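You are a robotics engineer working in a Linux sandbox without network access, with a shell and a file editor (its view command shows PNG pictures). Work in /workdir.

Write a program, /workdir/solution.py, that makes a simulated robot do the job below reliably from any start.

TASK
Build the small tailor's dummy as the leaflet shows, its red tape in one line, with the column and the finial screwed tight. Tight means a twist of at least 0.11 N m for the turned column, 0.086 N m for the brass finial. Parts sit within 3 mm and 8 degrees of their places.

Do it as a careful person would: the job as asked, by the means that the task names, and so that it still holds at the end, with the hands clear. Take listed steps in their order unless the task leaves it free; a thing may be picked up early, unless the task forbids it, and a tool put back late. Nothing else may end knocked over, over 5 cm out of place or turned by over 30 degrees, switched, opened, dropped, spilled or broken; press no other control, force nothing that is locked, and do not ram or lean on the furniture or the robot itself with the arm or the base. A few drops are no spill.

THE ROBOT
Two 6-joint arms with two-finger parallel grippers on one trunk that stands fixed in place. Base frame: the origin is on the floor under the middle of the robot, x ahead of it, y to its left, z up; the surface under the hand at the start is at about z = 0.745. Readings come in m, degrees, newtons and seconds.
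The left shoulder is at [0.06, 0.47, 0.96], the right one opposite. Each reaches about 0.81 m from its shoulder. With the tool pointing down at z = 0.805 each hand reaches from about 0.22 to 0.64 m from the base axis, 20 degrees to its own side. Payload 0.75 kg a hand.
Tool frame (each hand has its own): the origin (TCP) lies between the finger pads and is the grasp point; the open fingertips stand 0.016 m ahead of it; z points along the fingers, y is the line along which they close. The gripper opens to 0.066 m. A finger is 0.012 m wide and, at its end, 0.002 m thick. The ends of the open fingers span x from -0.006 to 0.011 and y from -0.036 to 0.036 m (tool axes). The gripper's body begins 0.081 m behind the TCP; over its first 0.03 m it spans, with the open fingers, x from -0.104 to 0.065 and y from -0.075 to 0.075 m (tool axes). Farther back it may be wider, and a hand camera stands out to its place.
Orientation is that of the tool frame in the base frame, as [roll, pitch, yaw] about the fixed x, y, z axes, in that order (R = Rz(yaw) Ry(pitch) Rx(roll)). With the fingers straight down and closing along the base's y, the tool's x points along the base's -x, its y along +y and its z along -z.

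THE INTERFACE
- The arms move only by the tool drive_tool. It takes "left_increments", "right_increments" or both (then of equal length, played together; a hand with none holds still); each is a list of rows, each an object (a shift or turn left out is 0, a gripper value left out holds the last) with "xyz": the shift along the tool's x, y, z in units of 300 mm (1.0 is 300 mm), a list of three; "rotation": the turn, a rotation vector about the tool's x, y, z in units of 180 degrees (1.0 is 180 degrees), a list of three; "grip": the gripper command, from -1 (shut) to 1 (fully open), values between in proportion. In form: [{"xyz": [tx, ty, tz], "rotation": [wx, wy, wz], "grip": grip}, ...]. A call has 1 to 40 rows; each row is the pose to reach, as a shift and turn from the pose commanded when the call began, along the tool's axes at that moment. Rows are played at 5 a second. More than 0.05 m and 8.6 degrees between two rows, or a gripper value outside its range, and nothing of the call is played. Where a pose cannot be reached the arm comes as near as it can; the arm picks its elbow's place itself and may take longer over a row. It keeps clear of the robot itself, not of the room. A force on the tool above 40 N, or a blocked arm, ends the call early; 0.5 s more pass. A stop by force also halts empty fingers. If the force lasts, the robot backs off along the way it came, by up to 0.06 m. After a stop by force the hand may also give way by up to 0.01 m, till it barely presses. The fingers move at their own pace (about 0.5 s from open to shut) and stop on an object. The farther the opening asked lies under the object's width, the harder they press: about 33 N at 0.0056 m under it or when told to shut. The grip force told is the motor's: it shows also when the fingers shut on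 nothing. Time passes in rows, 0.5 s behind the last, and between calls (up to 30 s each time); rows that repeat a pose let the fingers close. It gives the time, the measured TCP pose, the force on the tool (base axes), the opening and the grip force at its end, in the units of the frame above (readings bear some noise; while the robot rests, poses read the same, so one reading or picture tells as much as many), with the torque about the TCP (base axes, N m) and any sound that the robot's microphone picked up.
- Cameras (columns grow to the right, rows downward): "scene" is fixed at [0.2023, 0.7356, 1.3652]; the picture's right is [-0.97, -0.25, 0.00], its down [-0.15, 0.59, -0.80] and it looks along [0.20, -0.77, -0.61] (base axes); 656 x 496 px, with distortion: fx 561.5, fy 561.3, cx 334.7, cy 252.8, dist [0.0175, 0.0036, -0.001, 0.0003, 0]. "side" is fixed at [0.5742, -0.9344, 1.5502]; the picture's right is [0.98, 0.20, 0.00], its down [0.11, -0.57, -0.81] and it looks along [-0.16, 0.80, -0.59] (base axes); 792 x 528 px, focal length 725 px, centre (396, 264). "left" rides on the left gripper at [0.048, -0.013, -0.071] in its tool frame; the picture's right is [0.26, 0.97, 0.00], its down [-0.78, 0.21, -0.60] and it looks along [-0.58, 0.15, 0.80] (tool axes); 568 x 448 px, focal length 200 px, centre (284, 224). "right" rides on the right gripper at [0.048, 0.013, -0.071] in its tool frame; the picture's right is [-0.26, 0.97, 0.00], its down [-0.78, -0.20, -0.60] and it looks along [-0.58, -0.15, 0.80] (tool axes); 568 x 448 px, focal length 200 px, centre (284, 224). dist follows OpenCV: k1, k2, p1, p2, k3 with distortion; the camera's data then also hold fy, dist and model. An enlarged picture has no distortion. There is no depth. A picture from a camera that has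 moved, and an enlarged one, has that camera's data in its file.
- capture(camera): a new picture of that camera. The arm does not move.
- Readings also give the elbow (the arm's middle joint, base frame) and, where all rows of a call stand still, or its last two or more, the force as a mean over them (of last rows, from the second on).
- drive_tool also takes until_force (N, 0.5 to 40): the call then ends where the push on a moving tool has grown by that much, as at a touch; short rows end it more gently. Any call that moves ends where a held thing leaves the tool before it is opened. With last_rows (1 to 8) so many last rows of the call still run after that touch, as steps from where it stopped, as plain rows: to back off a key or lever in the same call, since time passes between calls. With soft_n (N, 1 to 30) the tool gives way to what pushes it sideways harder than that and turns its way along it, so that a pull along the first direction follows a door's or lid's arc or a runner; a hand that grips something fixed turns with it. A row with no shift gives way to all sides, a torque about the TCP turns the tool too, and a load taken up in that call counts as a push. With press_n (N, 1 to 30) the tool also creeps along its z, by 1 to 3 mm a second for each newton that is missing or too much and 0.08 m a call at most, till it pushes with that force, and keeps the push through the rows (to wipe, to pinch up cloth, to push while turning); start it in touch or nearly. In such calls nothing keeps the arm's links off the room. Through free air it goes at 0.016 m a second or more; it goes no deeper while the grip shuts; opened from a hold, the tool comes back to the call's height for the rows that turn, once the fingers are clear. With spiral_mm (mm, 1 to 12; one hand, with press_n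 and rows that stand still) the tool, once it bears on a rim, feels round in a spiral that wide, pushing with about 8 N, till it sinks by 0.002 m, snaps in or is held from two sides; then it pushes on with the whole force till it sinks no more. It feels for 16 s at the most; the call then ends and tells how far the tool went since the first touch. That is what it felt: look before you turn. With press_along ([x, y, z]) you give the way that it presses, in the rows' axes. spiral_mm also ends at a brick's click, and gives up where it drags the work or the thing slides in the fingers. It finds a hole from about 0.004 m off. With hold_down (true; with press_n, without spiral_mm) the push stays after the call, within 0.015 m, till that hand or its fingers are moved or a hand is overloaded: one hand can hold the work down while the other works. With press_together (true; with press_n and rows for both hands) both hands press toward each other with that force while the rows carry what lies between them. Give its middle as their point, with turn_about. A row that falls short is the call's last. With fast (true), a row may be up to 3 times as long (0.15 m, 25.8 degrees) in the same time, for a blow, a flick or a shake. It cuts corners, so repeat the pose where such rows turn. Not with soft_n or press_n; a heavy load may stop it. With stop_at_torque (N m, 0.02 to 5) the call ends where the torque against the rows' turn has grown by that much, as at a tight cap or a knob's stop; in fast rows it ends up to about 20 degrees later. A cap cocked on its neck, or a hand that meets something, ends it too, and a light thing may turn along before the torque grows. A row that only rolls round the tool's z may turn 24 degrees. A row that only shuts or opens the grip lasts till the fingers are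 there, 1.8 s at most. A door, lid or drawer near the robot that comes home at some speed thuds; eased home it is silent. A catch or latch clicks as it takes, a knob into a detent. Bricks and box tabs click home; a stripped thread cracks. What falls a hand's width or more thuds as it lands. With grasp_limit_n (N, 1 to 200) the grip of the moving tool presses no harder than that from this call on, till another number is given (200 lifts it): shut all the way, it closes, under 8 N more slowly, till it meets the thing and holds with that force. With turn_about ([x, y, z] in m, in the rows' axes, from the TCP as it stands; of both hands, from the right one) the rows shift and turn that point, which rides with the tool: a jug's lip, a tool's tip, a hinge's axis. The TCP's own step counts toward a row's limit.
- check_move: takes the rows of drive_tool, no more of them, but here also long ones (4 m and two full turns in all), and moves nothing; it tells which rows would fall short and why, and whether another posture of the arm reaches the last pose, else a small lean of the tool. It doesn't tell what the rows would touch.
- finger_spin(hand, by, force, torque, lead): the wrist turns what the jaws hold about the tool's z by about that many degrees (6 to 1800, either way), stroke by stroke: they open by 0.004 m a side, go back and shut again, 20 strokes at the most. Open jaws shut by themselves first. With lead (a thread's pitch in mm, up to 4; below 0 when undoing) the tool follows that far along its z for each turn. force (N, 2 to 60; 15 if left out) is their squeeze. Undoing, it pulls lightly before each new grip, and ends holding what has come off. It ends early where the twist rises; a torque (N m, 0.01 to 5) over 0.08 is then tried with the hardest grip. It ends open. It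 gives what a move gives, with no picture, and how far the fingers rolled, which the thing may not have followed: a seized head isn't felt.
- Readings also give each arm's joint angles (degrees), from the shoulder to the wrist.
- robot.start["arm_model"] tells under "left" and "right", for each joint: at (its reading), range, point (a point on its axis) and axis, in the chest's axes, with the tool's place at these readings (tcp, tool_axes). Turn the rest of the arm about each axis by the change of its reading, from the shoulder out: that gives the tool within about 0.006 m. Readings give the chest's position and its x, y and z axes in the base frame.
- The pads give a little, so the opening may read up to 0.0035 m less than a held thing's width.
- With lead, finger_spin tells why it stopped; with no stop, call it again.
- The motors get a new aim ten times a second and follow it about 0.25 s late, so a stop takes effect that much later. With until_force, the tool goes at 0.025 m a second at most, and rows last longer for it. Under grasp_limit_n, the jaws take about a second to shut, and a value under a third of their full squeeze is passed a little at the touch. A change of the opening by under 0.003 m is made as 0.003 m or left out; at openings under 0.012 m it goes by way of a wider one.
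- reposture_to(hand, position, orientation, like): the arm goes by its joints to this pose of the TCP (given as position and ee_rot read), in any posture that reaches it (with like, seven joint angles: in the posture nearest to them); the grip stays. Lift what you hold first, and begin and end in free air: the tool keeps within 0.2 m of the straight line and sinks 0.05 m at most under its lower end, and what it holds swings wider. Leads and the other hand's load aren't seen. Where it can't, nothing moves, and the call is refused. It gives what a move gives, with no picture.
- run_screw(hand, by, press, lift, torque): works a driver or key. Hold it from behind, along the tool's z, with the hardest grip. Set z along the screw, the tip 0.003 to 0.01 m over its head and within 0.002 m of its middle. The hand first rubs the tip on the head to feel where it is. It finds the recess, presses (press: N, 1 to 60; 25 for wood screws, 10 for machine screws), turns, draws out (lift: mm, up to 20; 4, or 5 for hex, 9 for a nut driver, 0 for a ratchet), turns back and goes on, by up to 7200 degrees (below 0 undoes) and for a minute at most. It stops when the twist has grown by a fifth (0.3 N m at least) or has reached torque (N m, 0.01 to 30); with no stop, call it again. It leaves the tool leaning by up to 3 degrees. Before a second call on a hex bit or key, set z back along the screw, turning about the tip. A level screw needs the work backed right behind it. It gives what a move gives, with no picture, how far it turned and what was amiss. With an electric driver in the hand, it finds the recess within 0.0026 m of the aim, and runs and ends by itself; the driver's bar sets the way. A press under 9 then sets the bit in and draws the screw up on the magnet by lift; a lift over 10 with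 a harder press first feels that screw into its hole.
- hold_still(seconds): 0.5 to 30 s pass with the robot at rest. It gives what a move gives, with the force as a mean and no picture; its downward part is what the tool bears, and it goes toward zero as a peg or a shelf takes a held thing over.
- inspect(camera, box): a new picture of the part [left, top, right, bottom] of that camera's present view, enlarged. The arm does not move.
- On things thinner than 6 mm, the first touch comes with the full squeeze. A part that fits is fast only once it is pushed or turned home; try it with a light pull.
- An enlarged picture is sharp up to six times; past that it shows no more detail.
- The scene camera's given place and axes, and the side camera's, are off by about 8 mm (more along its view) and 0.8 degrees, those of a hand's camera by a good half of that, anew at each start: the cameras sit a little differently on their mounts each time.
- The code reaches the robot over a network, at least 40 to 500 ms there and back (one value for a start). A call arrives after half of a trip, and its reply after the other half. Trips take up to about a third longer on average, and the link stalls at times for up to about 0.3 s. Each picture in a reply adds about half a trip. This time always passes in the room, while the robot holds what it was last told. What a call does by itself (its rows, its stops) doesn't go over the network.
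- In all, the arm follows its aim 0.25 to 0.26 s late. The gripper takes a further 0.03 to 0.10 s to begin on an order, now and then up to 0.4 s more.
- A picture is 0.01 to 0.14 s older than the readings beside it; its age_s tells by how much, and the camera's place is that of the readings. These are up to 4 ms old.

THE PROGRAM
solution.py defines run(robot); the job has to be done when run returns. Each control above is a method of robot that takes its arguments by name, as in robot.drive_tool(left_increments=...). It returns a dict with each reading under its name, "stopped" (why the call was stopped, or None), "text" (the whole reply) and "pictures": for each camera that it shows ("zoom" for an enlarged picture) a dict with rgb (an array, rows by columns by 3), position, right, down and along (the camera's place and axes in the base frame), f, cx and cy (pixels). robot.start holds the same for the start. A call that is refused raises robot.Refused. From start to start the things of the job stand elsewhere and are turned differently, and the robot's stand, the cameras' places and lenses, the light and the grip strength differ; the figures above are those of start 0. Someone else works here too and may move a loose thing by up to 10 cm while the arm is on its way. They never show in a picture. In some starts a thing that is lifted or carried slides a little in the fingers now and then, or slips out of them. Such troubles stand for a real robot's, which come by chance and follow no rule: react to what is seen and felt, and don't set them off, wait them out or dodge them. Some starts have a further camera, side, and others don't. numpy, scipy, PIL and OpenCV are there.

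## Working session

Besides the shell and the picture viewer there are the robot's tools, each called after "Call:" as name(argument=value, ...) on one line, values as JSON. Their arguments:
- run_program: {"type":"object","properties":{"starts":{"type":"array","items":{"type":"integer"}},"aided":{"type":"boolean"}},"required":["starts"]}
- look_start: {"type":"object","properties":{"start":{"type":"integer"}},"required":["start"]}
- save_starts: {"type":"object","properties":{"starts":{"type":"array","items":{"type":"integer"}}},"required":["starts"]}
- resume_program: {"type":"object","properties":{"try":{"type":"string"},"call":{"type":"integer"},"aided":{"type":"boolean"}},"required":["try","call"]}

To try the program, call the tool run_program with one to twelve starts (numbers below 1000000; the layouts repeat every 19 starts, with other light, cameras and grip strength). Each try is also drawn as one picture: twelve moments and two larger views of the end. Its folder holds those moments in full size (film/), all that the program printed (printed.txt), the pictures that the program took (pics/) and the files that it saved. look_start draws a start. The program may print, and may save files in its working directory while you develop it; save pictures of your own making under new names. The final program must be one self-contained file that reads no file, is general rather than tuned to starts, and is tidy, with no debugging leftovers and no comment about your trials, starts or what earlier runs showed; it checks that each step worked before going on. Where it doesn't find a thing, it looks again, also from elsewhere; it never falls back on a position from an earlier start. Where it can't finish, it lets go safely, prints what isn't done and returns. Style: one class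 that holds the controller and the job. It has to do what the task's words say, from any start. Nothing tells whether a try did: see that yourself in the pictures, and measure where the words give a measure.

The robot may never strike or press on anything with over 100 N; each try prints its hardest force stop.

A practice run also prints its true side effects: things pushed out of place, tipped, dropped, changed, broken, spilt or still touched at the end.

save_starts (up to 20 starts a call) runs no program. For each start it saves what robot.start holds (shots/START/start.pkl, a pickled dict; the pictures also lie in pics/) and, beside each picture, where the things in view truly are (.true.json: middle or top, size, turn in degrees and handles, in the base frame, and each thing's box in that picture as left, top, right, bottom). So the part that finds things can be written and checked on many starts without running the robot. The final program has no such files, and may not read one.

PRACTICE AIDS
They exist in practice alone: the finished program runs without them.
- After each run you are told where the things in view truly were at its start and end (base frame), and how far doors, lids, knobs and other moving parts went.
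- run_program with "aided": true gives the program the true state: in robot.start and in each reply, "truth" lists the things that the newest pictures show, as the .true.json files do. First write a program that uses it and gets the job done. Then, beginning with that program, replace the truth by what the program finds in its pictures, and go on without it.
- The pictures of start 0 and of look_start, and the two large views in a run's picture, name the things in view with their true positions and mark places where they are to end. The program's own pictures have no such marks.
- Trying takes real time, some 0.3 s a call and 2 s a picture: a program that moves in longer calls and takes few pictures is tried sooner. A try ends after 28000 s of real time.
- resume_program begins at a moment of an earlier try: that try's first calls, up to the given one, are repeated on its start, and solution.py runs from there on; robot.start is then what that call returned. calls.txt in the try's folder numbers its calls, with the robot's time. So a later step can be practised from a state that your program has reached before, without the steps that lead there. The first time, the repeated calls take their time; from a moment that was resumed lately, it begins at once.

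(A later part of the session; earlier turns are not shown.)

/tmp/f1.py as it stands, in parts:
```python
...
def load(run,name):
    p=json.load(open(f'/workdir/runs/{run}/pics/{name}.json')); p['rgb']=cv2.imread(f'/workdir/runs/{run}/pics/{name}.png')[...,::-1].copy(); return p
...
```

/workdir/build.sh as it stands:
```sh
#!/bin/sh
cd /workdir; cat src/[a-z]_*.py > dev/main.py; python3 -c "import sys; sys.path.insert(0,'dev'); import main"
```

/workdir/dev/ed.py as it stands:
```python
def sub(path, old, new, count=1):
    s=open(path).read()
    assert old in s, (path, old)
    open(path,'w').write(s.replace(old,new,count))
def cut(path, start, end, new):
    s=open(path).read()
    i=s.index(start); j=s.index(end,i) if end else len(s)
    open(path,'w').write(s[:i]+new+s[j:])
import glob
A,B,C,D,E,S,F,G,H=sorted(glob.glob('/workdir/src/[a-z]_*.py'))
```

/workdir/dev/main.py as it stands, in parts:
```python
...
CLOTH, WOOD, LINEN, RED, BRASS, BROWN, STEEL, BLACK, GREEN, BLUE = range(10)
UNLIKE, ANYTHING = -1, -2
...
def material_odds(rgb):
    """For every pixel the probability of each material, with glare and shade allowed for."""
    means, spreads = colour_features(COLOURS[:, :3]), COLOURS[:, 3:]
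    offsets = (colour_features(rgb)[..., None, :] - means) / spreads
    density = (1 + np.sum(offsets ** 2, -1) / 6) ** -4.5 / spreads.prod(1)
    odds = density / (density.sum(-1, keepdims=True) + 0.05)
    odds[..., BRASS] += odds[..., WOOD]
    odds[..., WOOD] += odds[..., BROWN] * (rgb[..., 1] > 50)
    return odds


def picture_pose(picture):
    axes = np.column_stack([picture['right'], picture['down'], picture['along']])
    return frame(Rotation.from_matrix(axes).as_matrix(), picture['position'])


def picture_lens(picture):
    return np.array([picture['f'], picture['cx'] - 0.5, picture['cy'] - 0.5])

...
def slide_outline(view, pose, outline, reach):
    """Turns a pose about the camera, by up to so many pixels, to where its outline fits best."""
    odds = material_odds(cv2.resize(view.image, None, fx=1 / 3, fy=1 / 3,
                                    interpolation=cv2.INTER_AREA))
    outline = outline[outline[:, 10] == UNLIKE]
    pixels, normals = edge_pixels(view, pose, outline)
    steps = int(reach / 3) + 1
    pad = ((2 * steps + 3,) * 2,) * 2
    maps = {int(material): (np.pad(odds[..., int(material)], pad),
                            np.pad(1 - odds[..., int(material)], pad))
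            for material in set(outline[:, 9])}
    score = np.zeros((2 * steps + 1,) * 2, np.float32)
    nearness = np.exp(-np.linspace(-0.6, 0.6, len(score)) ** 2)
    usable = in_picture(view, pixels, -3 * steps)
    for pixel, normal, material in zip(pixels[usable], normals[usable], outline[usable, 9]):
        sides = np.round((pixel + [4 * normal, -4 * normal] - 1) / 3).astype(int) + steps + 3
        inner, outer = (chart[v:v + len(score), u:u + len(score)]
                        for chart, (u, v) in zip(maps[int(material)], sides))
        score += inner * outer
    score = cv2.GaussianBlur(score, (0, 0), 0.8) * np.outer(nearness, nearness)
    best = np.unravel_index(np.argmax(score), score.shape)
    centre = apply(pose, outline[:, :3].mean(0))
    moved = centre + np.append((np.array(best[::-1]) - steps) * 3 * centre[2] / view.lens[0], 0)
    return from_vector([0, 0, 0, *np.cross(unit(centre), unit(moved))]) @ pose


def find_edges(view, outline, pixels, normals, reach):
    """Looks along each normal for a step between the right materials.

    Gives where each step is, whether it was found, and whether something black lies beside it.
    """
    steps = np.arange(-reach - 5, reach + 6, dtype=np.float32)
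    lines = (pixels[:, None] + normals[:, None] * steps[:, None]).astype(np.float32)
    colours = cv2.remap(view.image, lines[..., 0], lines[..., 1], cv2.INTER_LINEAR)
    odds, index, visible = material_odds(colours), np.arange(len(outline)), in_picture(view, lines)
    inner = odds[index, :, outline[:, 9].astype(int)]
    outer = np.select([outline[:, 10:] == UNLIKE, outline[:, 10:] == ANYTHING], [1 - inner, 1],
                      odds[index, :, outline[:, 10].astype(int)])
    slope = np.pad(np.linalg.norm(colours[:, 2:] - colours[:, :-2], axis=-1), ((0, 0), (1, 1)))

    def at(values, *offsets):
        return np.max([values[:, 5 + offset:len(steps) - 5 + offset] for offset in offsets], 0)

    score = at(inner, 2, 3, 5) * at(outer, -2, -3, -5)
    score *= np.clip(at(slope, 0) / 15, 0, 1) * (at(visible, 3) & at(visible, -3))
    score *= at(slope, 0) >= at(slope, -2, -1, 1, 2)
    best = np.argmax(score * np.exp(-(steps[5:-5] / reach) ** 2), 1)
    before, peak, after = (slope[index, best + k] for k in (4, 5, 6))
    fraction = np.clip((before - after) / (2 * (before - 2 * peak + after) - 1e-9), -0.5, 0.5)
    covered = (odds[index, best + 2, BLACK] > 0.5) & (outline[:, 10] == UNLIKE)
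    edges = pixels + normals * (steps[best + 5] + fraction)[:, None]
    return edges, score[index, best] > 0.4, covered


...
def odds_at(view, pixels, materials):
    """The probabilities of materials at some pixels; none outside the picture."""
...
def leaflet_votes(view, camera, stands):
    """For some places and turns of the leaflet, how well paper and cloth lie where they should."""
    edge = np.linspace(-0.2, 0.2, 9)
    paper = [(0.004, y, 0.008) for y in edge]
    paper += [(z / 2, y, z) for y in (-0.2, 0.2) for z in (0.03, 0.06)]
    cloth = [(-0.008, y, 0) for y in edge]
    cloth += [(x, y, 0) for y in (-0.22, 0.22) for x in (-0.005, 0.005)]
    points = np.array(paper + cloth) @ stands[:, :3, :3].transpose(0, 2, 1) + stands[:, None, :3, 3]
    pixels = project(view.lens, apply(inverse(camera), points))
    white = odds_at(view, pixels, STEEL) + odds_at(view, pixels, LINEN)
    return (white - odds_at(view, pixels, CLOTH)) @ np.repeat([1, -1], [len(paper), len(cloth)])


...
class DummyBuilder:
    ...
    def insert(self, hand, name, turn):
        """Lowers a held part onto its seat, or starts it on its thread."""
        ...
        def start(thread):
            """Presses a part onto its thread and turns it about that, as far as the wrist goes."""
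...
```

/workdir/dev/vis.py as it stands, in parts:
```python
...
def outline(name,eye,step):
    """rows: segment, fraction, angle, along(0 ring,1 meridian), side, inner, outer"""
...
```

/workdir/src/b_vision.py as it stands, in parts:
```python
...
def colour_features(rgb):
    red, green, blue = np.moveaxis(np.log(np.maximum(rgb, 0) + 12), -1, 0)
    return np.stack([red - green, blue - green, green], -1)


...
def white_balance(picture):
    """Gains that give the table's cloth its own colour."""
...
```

```bash
cd /workdir && sed -n 12026,12050p runs/040_start114/texts.txt | cut -c1-500; ls runs/040_start112/o | grep -E "^0(17|58|60|85|86)_"; ls runs/040_start118/o | grep -E "^08[67]_"; python3 - <<'EOF'
import cv2,glob,numpy as np
fs=[glob.glob('runs/040_start112/o/%03d_*'%i)[0] for i in (17,59,86)]+[glob.glob('runs/040_start118/o/086_*')[0]]
ims=[cv2.resize(cv2.imread(f),(640,490)) for f in fs]
cv2.imwrite('v/t.png',np.vstack([np.hstack(ims[:2]),np.hstack(ims[2:])]))
EOF
```

```text
right_position: [0.1982, -0.1813, 1.1941]
right_ee_rot: [-178.3, 87.9, -113.8]
right_ft_force: [0.1, -2.1, -0.9]
right_ft_torque: [-0.03, 0.05, 0.05]
right_finger_gap: 0.0659
right_grip_force: 0.1
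right_joint angles: [64.2, -47.2, 0.0, 138.4, 23.1, 1.0, -23.3]
right_elbow: [-0.0181, -0.6322, 1.208]
right hand out of reach, approached as far as the arm can: row 14 (row 14: the arm can't take that pose from this posture; short by 0.028 m and 1.0 degrees)
right joints allow a turn about the tool's z of: [280.0, -230.0]
chest position: [-0.0, 0.0001, 0.9601]
chest axes: [[1.0, 0.0, 0.0], [0.0, 1.0, 0.0], [0.0, 0.0, 1.0]]
857 drive_tool {'left_increments': 3, 'grasp_limit_n': 200}
t: 1039.0
left_position: [0.3144, 0.1199, 1.0581]
left_ee_rot: [177.4, 2.2, -17.9]
left_ft_force: [-0.6, 0.8, -0.7]
left_mean force: [-0.42, 0.67, -0.05]
left_ft_torque: [-0.02, 0.03, 0.04]
left_finger_gap: 0.0581
left_grip_force: 0.1
left_joint angles: [52.4, 14.9, 0.0, 70.8, 3.4, 94.6, -145.2]
left_elbow: [0.142, 0.363, 1.2352]
right_position: [0.1981, -0.1811, 1.1945]
right_ee_rot: [178.6, 88.1, -116.9]
017_scene_shoulder.jpg
058_left_shoulder.jpg
060_left_shoulder.jpg
085_left_shoulder.jpg
086_left_shoulder.jpg
086_right_column.jpg
087_right_column.jpg
```

View /workdir/v/t.png

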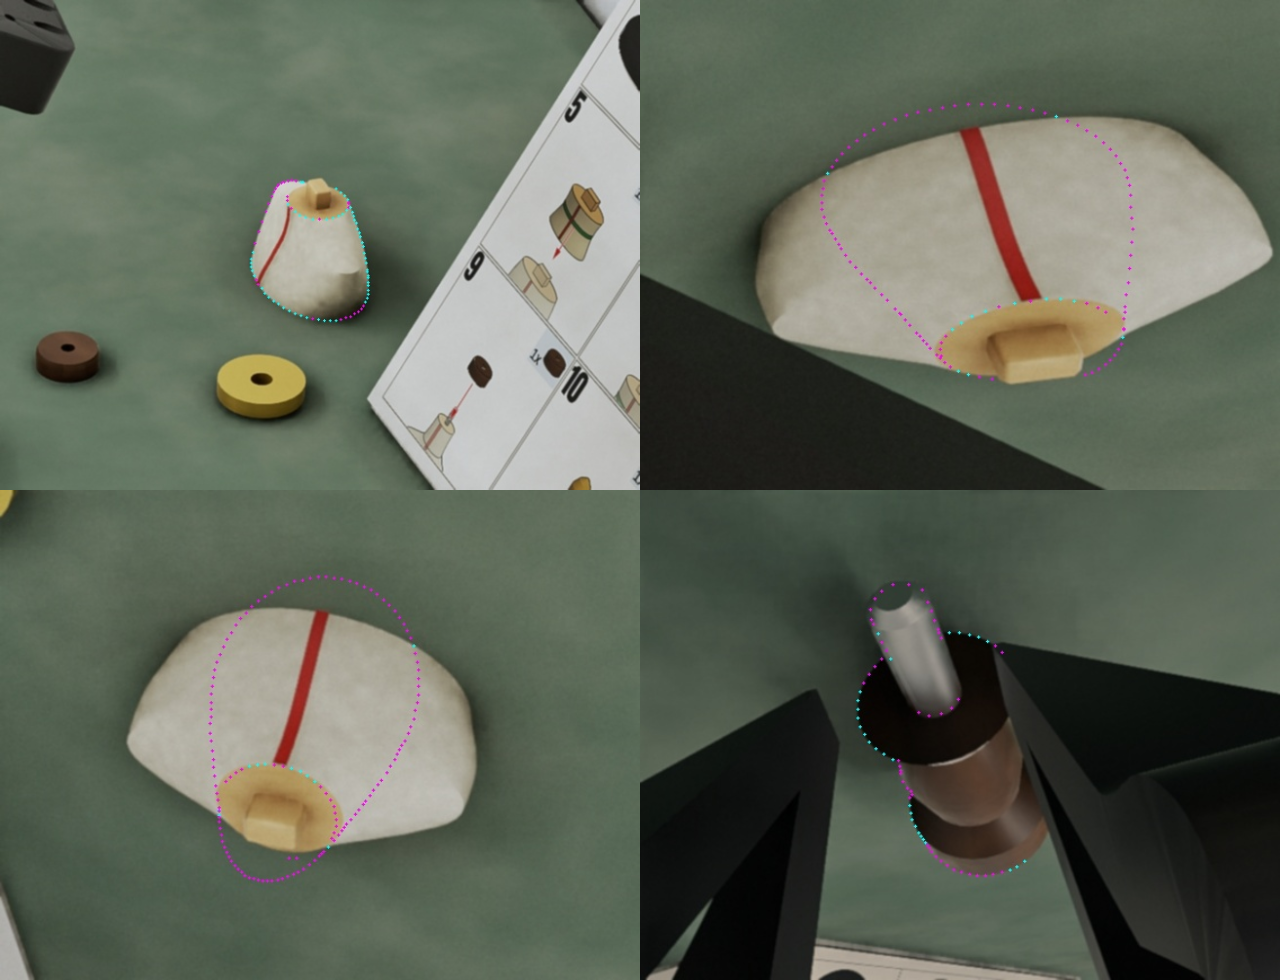

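```bash
cd /workdir && export OMP_NUM_THREADS=1 && python3 - <<'EOF'
import sys; sys.path.insert(0,'dev')
from main import *
import glob
np.set_printoptions(precision=2,suppress=True,linewidth=170)
out=[]
for i,pts in ((17,[(345,250),(340,305),(275,240)]),(59,[(250,230),(500,200),(400,220),(330,350)]),(86,[(200,200),(420,230),(250,320)])):
    im=cv2.resize(cv2.imread(glob.glob('runs/040_start112/o/%03d_*'%i)[0]),(640,490))[...,::-1].astype(np.float32)
    o=material_odds(im)
    for u,v in pts: print(i,im[v-3:v+3,u-3:u+3].mean((0,1)),o[v-3:v+3,u-3:u+3].mean((0,1)))
    out.append((o[...,[LINEN,CLOTH,STEEL]]*255).clip(0,255).astype(np.uint8)[...,::-1])
cv2.imwrite('v/t.png',np.hstack(out))
EOF
python3 - <<'EOF'
import cv2,glob,json,numpy as np
for f in sorted(glob.glob('/workdir/runs/040_start112/pics/*'))[:6]: print(f)
EOF
```

```text
17 [186.67 183.72 168.86] [0.   0.   0.36 0.   0.   0.   0.63 0.01 0.   0.  ]
17 [80.14 75.42 56.75] [0.01 0.08 0.86 0.   0.01 0.07 0.01 0.04 0.   0.  ]
17 [196.89 188.28 176.72] [0.   0.05 0.23 0.   0.03 0.02 0.69 0.02 0.   0.  ]
59 [166.36 163.36 146.31] [0.   0.   0.65 0.   0.   0.   0.33 0.02 0.   0.  ]
59 [172.22 168.92 155.56] [0.   0.   0.36 0.   0.   0.   0.62 0.02 0.   0.  ]
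59 [174.58 170.58 158.58] [0.   0.   0.29 0.   0.   0.   0.69 0.02 0.   0.  ]
59 [159.33 129.72  81.36] [0.   0.99 0.   0.   0.99 0.01 0.   0.   0.   0.  ]
86 [175.   171.33 158.94] [0.   0.   0.3  0.   0.   0.   0.68 0.02 0.   0.  ]
86 [177.67 173.06 161.42] [0.01 0.   0.32 0.   0.   0.   0.63 0.03 0.   0.  ]
86 [154.36 121.39  70.08] [0.   0.97 0.   0.   0.99 0.01 0.   0.   0.   0.  ]
/workdir/runs/040_start112/pics/000_left.json
/workdir/runs/040_start112/pics/000_left.png
/workdir/runs/040_start112/pics/000_right.json
/workdir/runs/040_start112/pics/000_right.png
/workdir/runs/040_start112/pics/000_scene.json
/workdir/runs/040_start112/pics/000_scene.png
```

View /workdir/v/t.png

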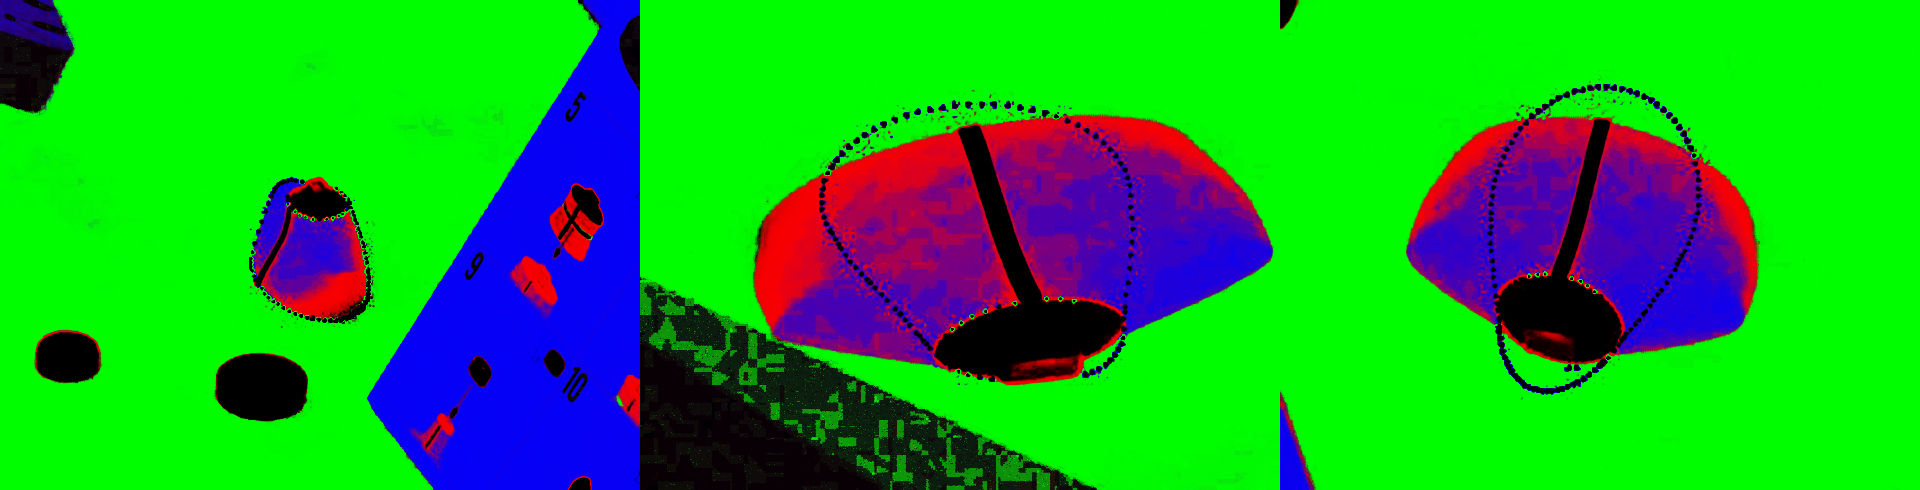

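```bash
cd /workdir && export OMP_NUM_THREADS=1 && ls shots/5000 shots/5000/pics && cat > /tmp/lin.py <<'EOF'
import sys; sys.path.insert(0,'/workdir/dev')
from harness import *
import glob,json
rows=[]
for d in sorted(glob.glob('/workdir/shots/*')):
    st=pickle.load(open(d+'/start.pkl','rb'))
    for cam in ('scene','side','left'):
        if cam not in st['pictures']: continue
        p=st['pictures'][cam]; g=white_balance(p)
        fs=glob.glob(d+'/pics/*%s.true.json'%cam)
        T=json.load(open(fs[0])); T=T if isinstance(T,list) else T.get('things',T)
        im=cv2.GaussianBlur(p['rgb'].astype(np.float32),(0,0),.7)*g; o=material_odds(im); F=colour_features(im)
        r=[os.path.basename(d),cam]
        for n in ('shoulder block','leaflet'):
            t=[t for t in T if t['name']==n]
            if not t: r+=[np.nan]*4; continue
            l,tp,rr,b=map(int,t[0]['box']); l=max(l,0);tp=max(tp,0)
            m=(o[tp:b,l:rr,LINEN]+o[tp:b,l:rr,STEEL]>.8)
            m=cv2.erode(m.astype(np.uint8),np.ones((3,3)))>0
            if m.sum()<20: r+=[np.nan]*4; continue
            f=F[tp:b,l:rr][m]
            r+=[*np.percentile(f[:,1],[10,50,90]),o[tp:b,l:rr,LINEN][m].mean()]
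        rows.append(r)
A=np.array([r[2:] for r in rows],float)
np.set_printoptions(precision=3)
for k,n in enumerate('sh10 sh50 sh90 shodds lf10 lf50 lf90 lfodds'.split()): print(n,np.nanpercentile(A[:,k],[0,5,25,50,75,95,100]))
EOF
python3 /tmp/lin.py
```

```text
shots/5000:
pics
start.pkl

shots/5000/pics:
000_left.json
000_left.png
000_left.true.json
000_right.json
000_right.png
000_right.true.json
000_scene.json
000_scene.png
000_scene.true.json
000_side.json
000_side.png
000_side.true.jsonTraceback (most recent call last):
  File "/tmp/lin.py", line 17, in <module>
    l,tp,rr,b=map(int,t[0]['box']); l=max(l,0);tp=max(tp,0)
                      ~~~~^^^^^^^
KeyError: 'box'
```

```bash
cd /workdir && export OMP_NUM_THREADS=1 && python3 -c "
import json; T=json.load(open('shots/5000/pics/000_scene.true.json')); print(type(T), (T if isinstance(T,list) else list(T.items()))[0])" | cut -c1-400
```

```text
<class 'dict'> ('time_s', 0.0)
```

```bash
cd /workdir && export OMP_NUM_THREADS=1 && python3 -c "
import json; T=json.load(open('shots/5000/pics/000_scene.true.json')); print(T.keys()); print(T['things'][0])" | cut -c1-400; K=$(python3 -c "
import json; T=json.load(open('shots/5000/pics/000_scene.true.json')); print([k for k in T['things'][0] if 'box' in k][0])"); sed -i "s/t\[0\]\['box'\]/t[0]['$K']/" /tmp/lin.py; python3 /tmp/lin.py
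```

```text
dict_keys(['time_s', 'things'])
{'name': 'dummy foot', 'centre': [0.306, 0.234, 0.76], 'size': [0.132, 0.132, 0.03], 'yaw': 102.0, 'tilt': 0, 'foot_top_z': [0.745, 0.775], 'box': [317, 225, 382, 281]}Traceback (most recent call last):
  File "/tmp/lin.py", line 17, in <module>
    l,tp,rr,b=map(int,t[0]['box']); l=max(l,0);tp=max(tp,0)
                      ~~~~^^^^^^^
KeyError: 'box'
```

```bash
cd /workdir && export OMP_NUM_THREADS=1 && sed -i "s/if t\['name'\]==n\]/if t['name']==n and 'box' in t]/" /tmp/lin.py; python3 /tmp/lin.py
```

```text
sh10 [-0.231 -0.214 -0.2   -0.186 -0.169 -0.148 -0.123]
sh50 [-0.211 -0.194 -0.161 -0.144 -0.129 -0.106 -0.086]
sh90 [-0.164 -0.134 -0.118 -0.102 -0.082 -0.062 -0.038]
shodds [0.549 0.635 0.833 0.885 0.935 0.954 0.966]
lf10 [-0.132 -0.118 -0.087 -0.068 -0.057 -0.043 -0.031]
lf50 [-0.094 -0.085 -0.072 -0.048 -0.035 -0.017 -0.013]
lf90 [-0.086 -0.078 -0.056 -0.035 -0.019 -0.     0.011]
lfodds [0.051 0.08  0.119 0.185 0.388 0.617 0.673]
```

```bash
cd /workdir/dev && python3 - <<'EOF'
from ed import *
sub(B,'''    odds[..., WOOD] += odds[..., BROWN] * (rgb[..., 1] > 50)
    return odds
''','''    odds[..., WOOD] += odds[..., BROWN] * (rgb[..., 1] > 50)
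    odds[..., LINEN] += odds[..., STEEL] / 2
    return odds


def odds_against(odds):
    """The probability that each material is not there; white passes both for and against linen."""
    against = 1 - odds
    against[..., LINEN] += odds[..., STEEL] / 2
    return against
''')
sub(B,'''    maps = {int(material): (np.pad(odds[..., int(material)], pad),
                            np.pad(1 - odds[..., int(material)], pad))
            for material in set(outline[:, 9])}
''','''    maps = {material: [np.pad(chart[..., material], pad) for chart in (odds, odds_against(odds))]
            for material in set(outline[:, 9].astype(int))}
''')
sub(B,'''    inner = odds[index, :, outline[:, 9].astype(int)]
    outer = np.select([outline[:, 10:] == UNLIKE, outline[:, 10:] == ANYTHING], [1 - inner, 1],
''','''    inner, unlike = (chart[index, :, outline[:, 9].astype(int)]
                     for chart in (odds, odds_against(odds)))
    outer = np.select([outline[:, 10:] == UNLIKE, outline[:, 10:] == ANYTHING], [unlike, 1],
''')
sub(B,"white = odds_at(view, pixels, STEEL) + odds_at(view, pixels, LINEN)","white = odds_at(view, pixels, STEEL) / 2 + odds_at(view, pixels, LINEN)")
EOF
cd /workdir; ./build.sh; awk 'length>100' dev/main.py; cat dev/fitstat.py; python3 dev/fitstat.py 040 2>&1 | tail -40
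```

```text
import re,glob,sys,numpy as np,collections
rows=[]
for f in sum([glob.glob('/workdir/runs/%s_start*/log.txt'%r) for r in sys.argv[1:]],[]):
    for l in open(f):
        m=re.search(r'fit (\d+) (\w+) (\w+) n (\d+) share ([\d.]+) sur ([\d.]+) \w+\((.*)\)',l)
        if m:
            e=np.array(m[7].split(','),float)
            rows.append((f.split('/')[-2],m[1],m[2],m[3],int(m[4]),float(m[5]),float(m[6]),np.linalg.norm(e[:3]),e[3],e[4]))
print(len(rows))
edges=[0,.2,.3,.35,.4,.45,.5,.55,.6,.65,.7,.8,1.01]
print('part',edges)
for part in 'foot column collar hip waist chest shoulder neck disc finial'.split():
    for lab,t in (('near',lambda r:r[7]<2.5 and abs(r[9])<5 and abs(r[8])<6),('far ',lambda r:r[7]>25),('tilt',lambda r:abs(r[9])>25)):
        s=[r[5] for r in rows if r[3]==part and t(r) and r[4]>=22]
        print('%9s'%part,lab,np.histogram(s,edges)[0])
print([r for r in rows if (r[7]>25 or abs(r[9])>25) and r[5]>.42 and r[4]>=22][:60])
4778
part [0, 0.2, 0.3, 0.35, 0.4, 0.45, 0.5, 0.55, 0.6, 0.65, 0.7, 0.8, 1.01]
     foot near [ 0  0  1  0  0  1  0  0  2  0  2 20]
     foot far  [0 0 0 0 0 0 0 3 0 0 0 1]
     foot tilt [0 0 0 0 0 0 0 0 0 0 0 0]
   column near [ 0  0  0  0  0  1  1  2  2  3 15 68]
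   column far  [0 6 0 0 0 0 0 0 0 0 0 1]
   column tilt [0 0 0 0 0 0 0 0 0 0 0 0]
   collar near [ 0  0  0  0  4  2  5  5  3  2 13 18]
   collar far  [0 0 0 0 0 0 0 0 0 0 0 0]
   collar tilt [0 0 0 0 0 0 0 0 0 0 0 0]
      hip near [ 0  0  0  0  0  0  0  0  0  2 16 35]
      hip far  [47  4  0  0  0  0  0  0  0  0  4  0]
      hip tilt [20  2  0  0  2  0  0  0  0  0  0  0]
    waist near [ 0  0  1  0  0  0  0  0  4  2  6 36]
    waist far  [9 0 0 0 0 0 0 0 0 0 0 0]
    waist tilt [3 1 1 0 0 0 0 0 0 0 0 0]
    chest near [ 0  0  0  0  0  0  0  0  0  1 20 36]
    chest far  [0 0 0 0 0 0 0 0 0 0 0 0]
    chest tilt [0 0 0 0 0 0 0 0 0 0 0 0]
 shoulder near [ 0  0  0  0  0  0  0  6 10  0 15 36]
 shoulder far  [0 0 0 0 0 3 0 0 0 0 0 0]
 shoulder tilt [0 5 0 1 0 3 0 0 0 0 0 0]
     neck near [ 0  0  0  0  1  0  1  3  3  2  5 44]
     neck far  [0 0 0 0 0 0 0 0 0 0 0 0]
     neck tilt [0 0 0 0 0 0 0 0 0 0 0 0]
     disc near [ 0  0  0  1  2  3  3  0  1  5 11 29]
     disc far  [0 0 0 0 0 0 0 0 0 0 0 0]
     disc tilt [0 0 0 0 0 0 0 0 0 0 0 0]
   finial near [ 0  0  0  0  0  0  0  0  0  0 11 80]
   finial far  [0 0 0 0 0 0 0 0 0 0 0 0]
   finial tilt [0 0 0 0 0 0 0 0 0 0 0 0]
[('040_start116', '181', 'scene', 'hip', 90, 0.43, 3.6, np.float64(12.658988901172163), np.float64(-15.0), np.float64(180.0)), ('040_start116', '185', 'scene', 'hip', 92, 0.44, 3.7, np.float64(13.425721582097552), np.float64(165.0), np.float64(180.0)), ('040_start112', '377', 'scene', 'shoulder', 23, 0.48, 0.4, np.float64(269.66034191182064), np.float64(148.0), np.float64(106.0)), ('040_start112', '380', 'scene', 'shoulder', 23, 0.48, 0.4, np.float64(269.66034191182064), np.float64(148.0), np.float64(106.0)), ('040_start112', '381', 'scene', 'shoulder', 23, 0.48, 0.4, np.float64(269.66034191182064), np.float64(148.0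), np.float64(106.0)), ('040_start115', '131', 'right', 'column', 56, 0.98, 2.9, np.float64(25.829246988636736), np.float64(0.0), np.float64(-0.8)), ('040_start118', '84', 'scene', 'foot', 68, 0.91, 12.7, np.float64(27.81474429147246), np.float64(0.0), np.float64(0.0)), ('040_start120', '5', 'scene', 'foot', 58, 0.56, 1.2, np.float64(25.080071770232237), np.float64(0.0), np.float64(0.0)), ('040_start120', '6', 'scene', 'foot', 58, 0.56, 1.2, np.float64(25.080071770232237), np.float64(0.0), np.float64(0.0)), ('040_start120', '7', 'scene', 'foot', 58, 0.56, 1.2, np.float64(25.080071770232237), np.float64(0.0), np.float64(0.0)), ('040_start120', '16', 'scene', 'hip', 173, 0.76, 4.2, np.float64(33.18041591059401), np.float64(3.0), np.float64(0.0)), ('040_start120', '17', 'scene', 'hip', 177, 0.77, 4.2, np.float64(33.34276533222762), np.float64(-177.0), np.float64(0.0)), ('040_start120', '18', 'scene', 'hip', 177, 0.77, 4.2, np.float64(33.34276533222762), np.float64(-177.0), np.float64(0.0)), ('040_start120', '19', 'scene', 'hip', 177, 0.77, 4.2, np.float64(33.34276533222762), np.float64(-177.0), np.float64(0.0))]
```

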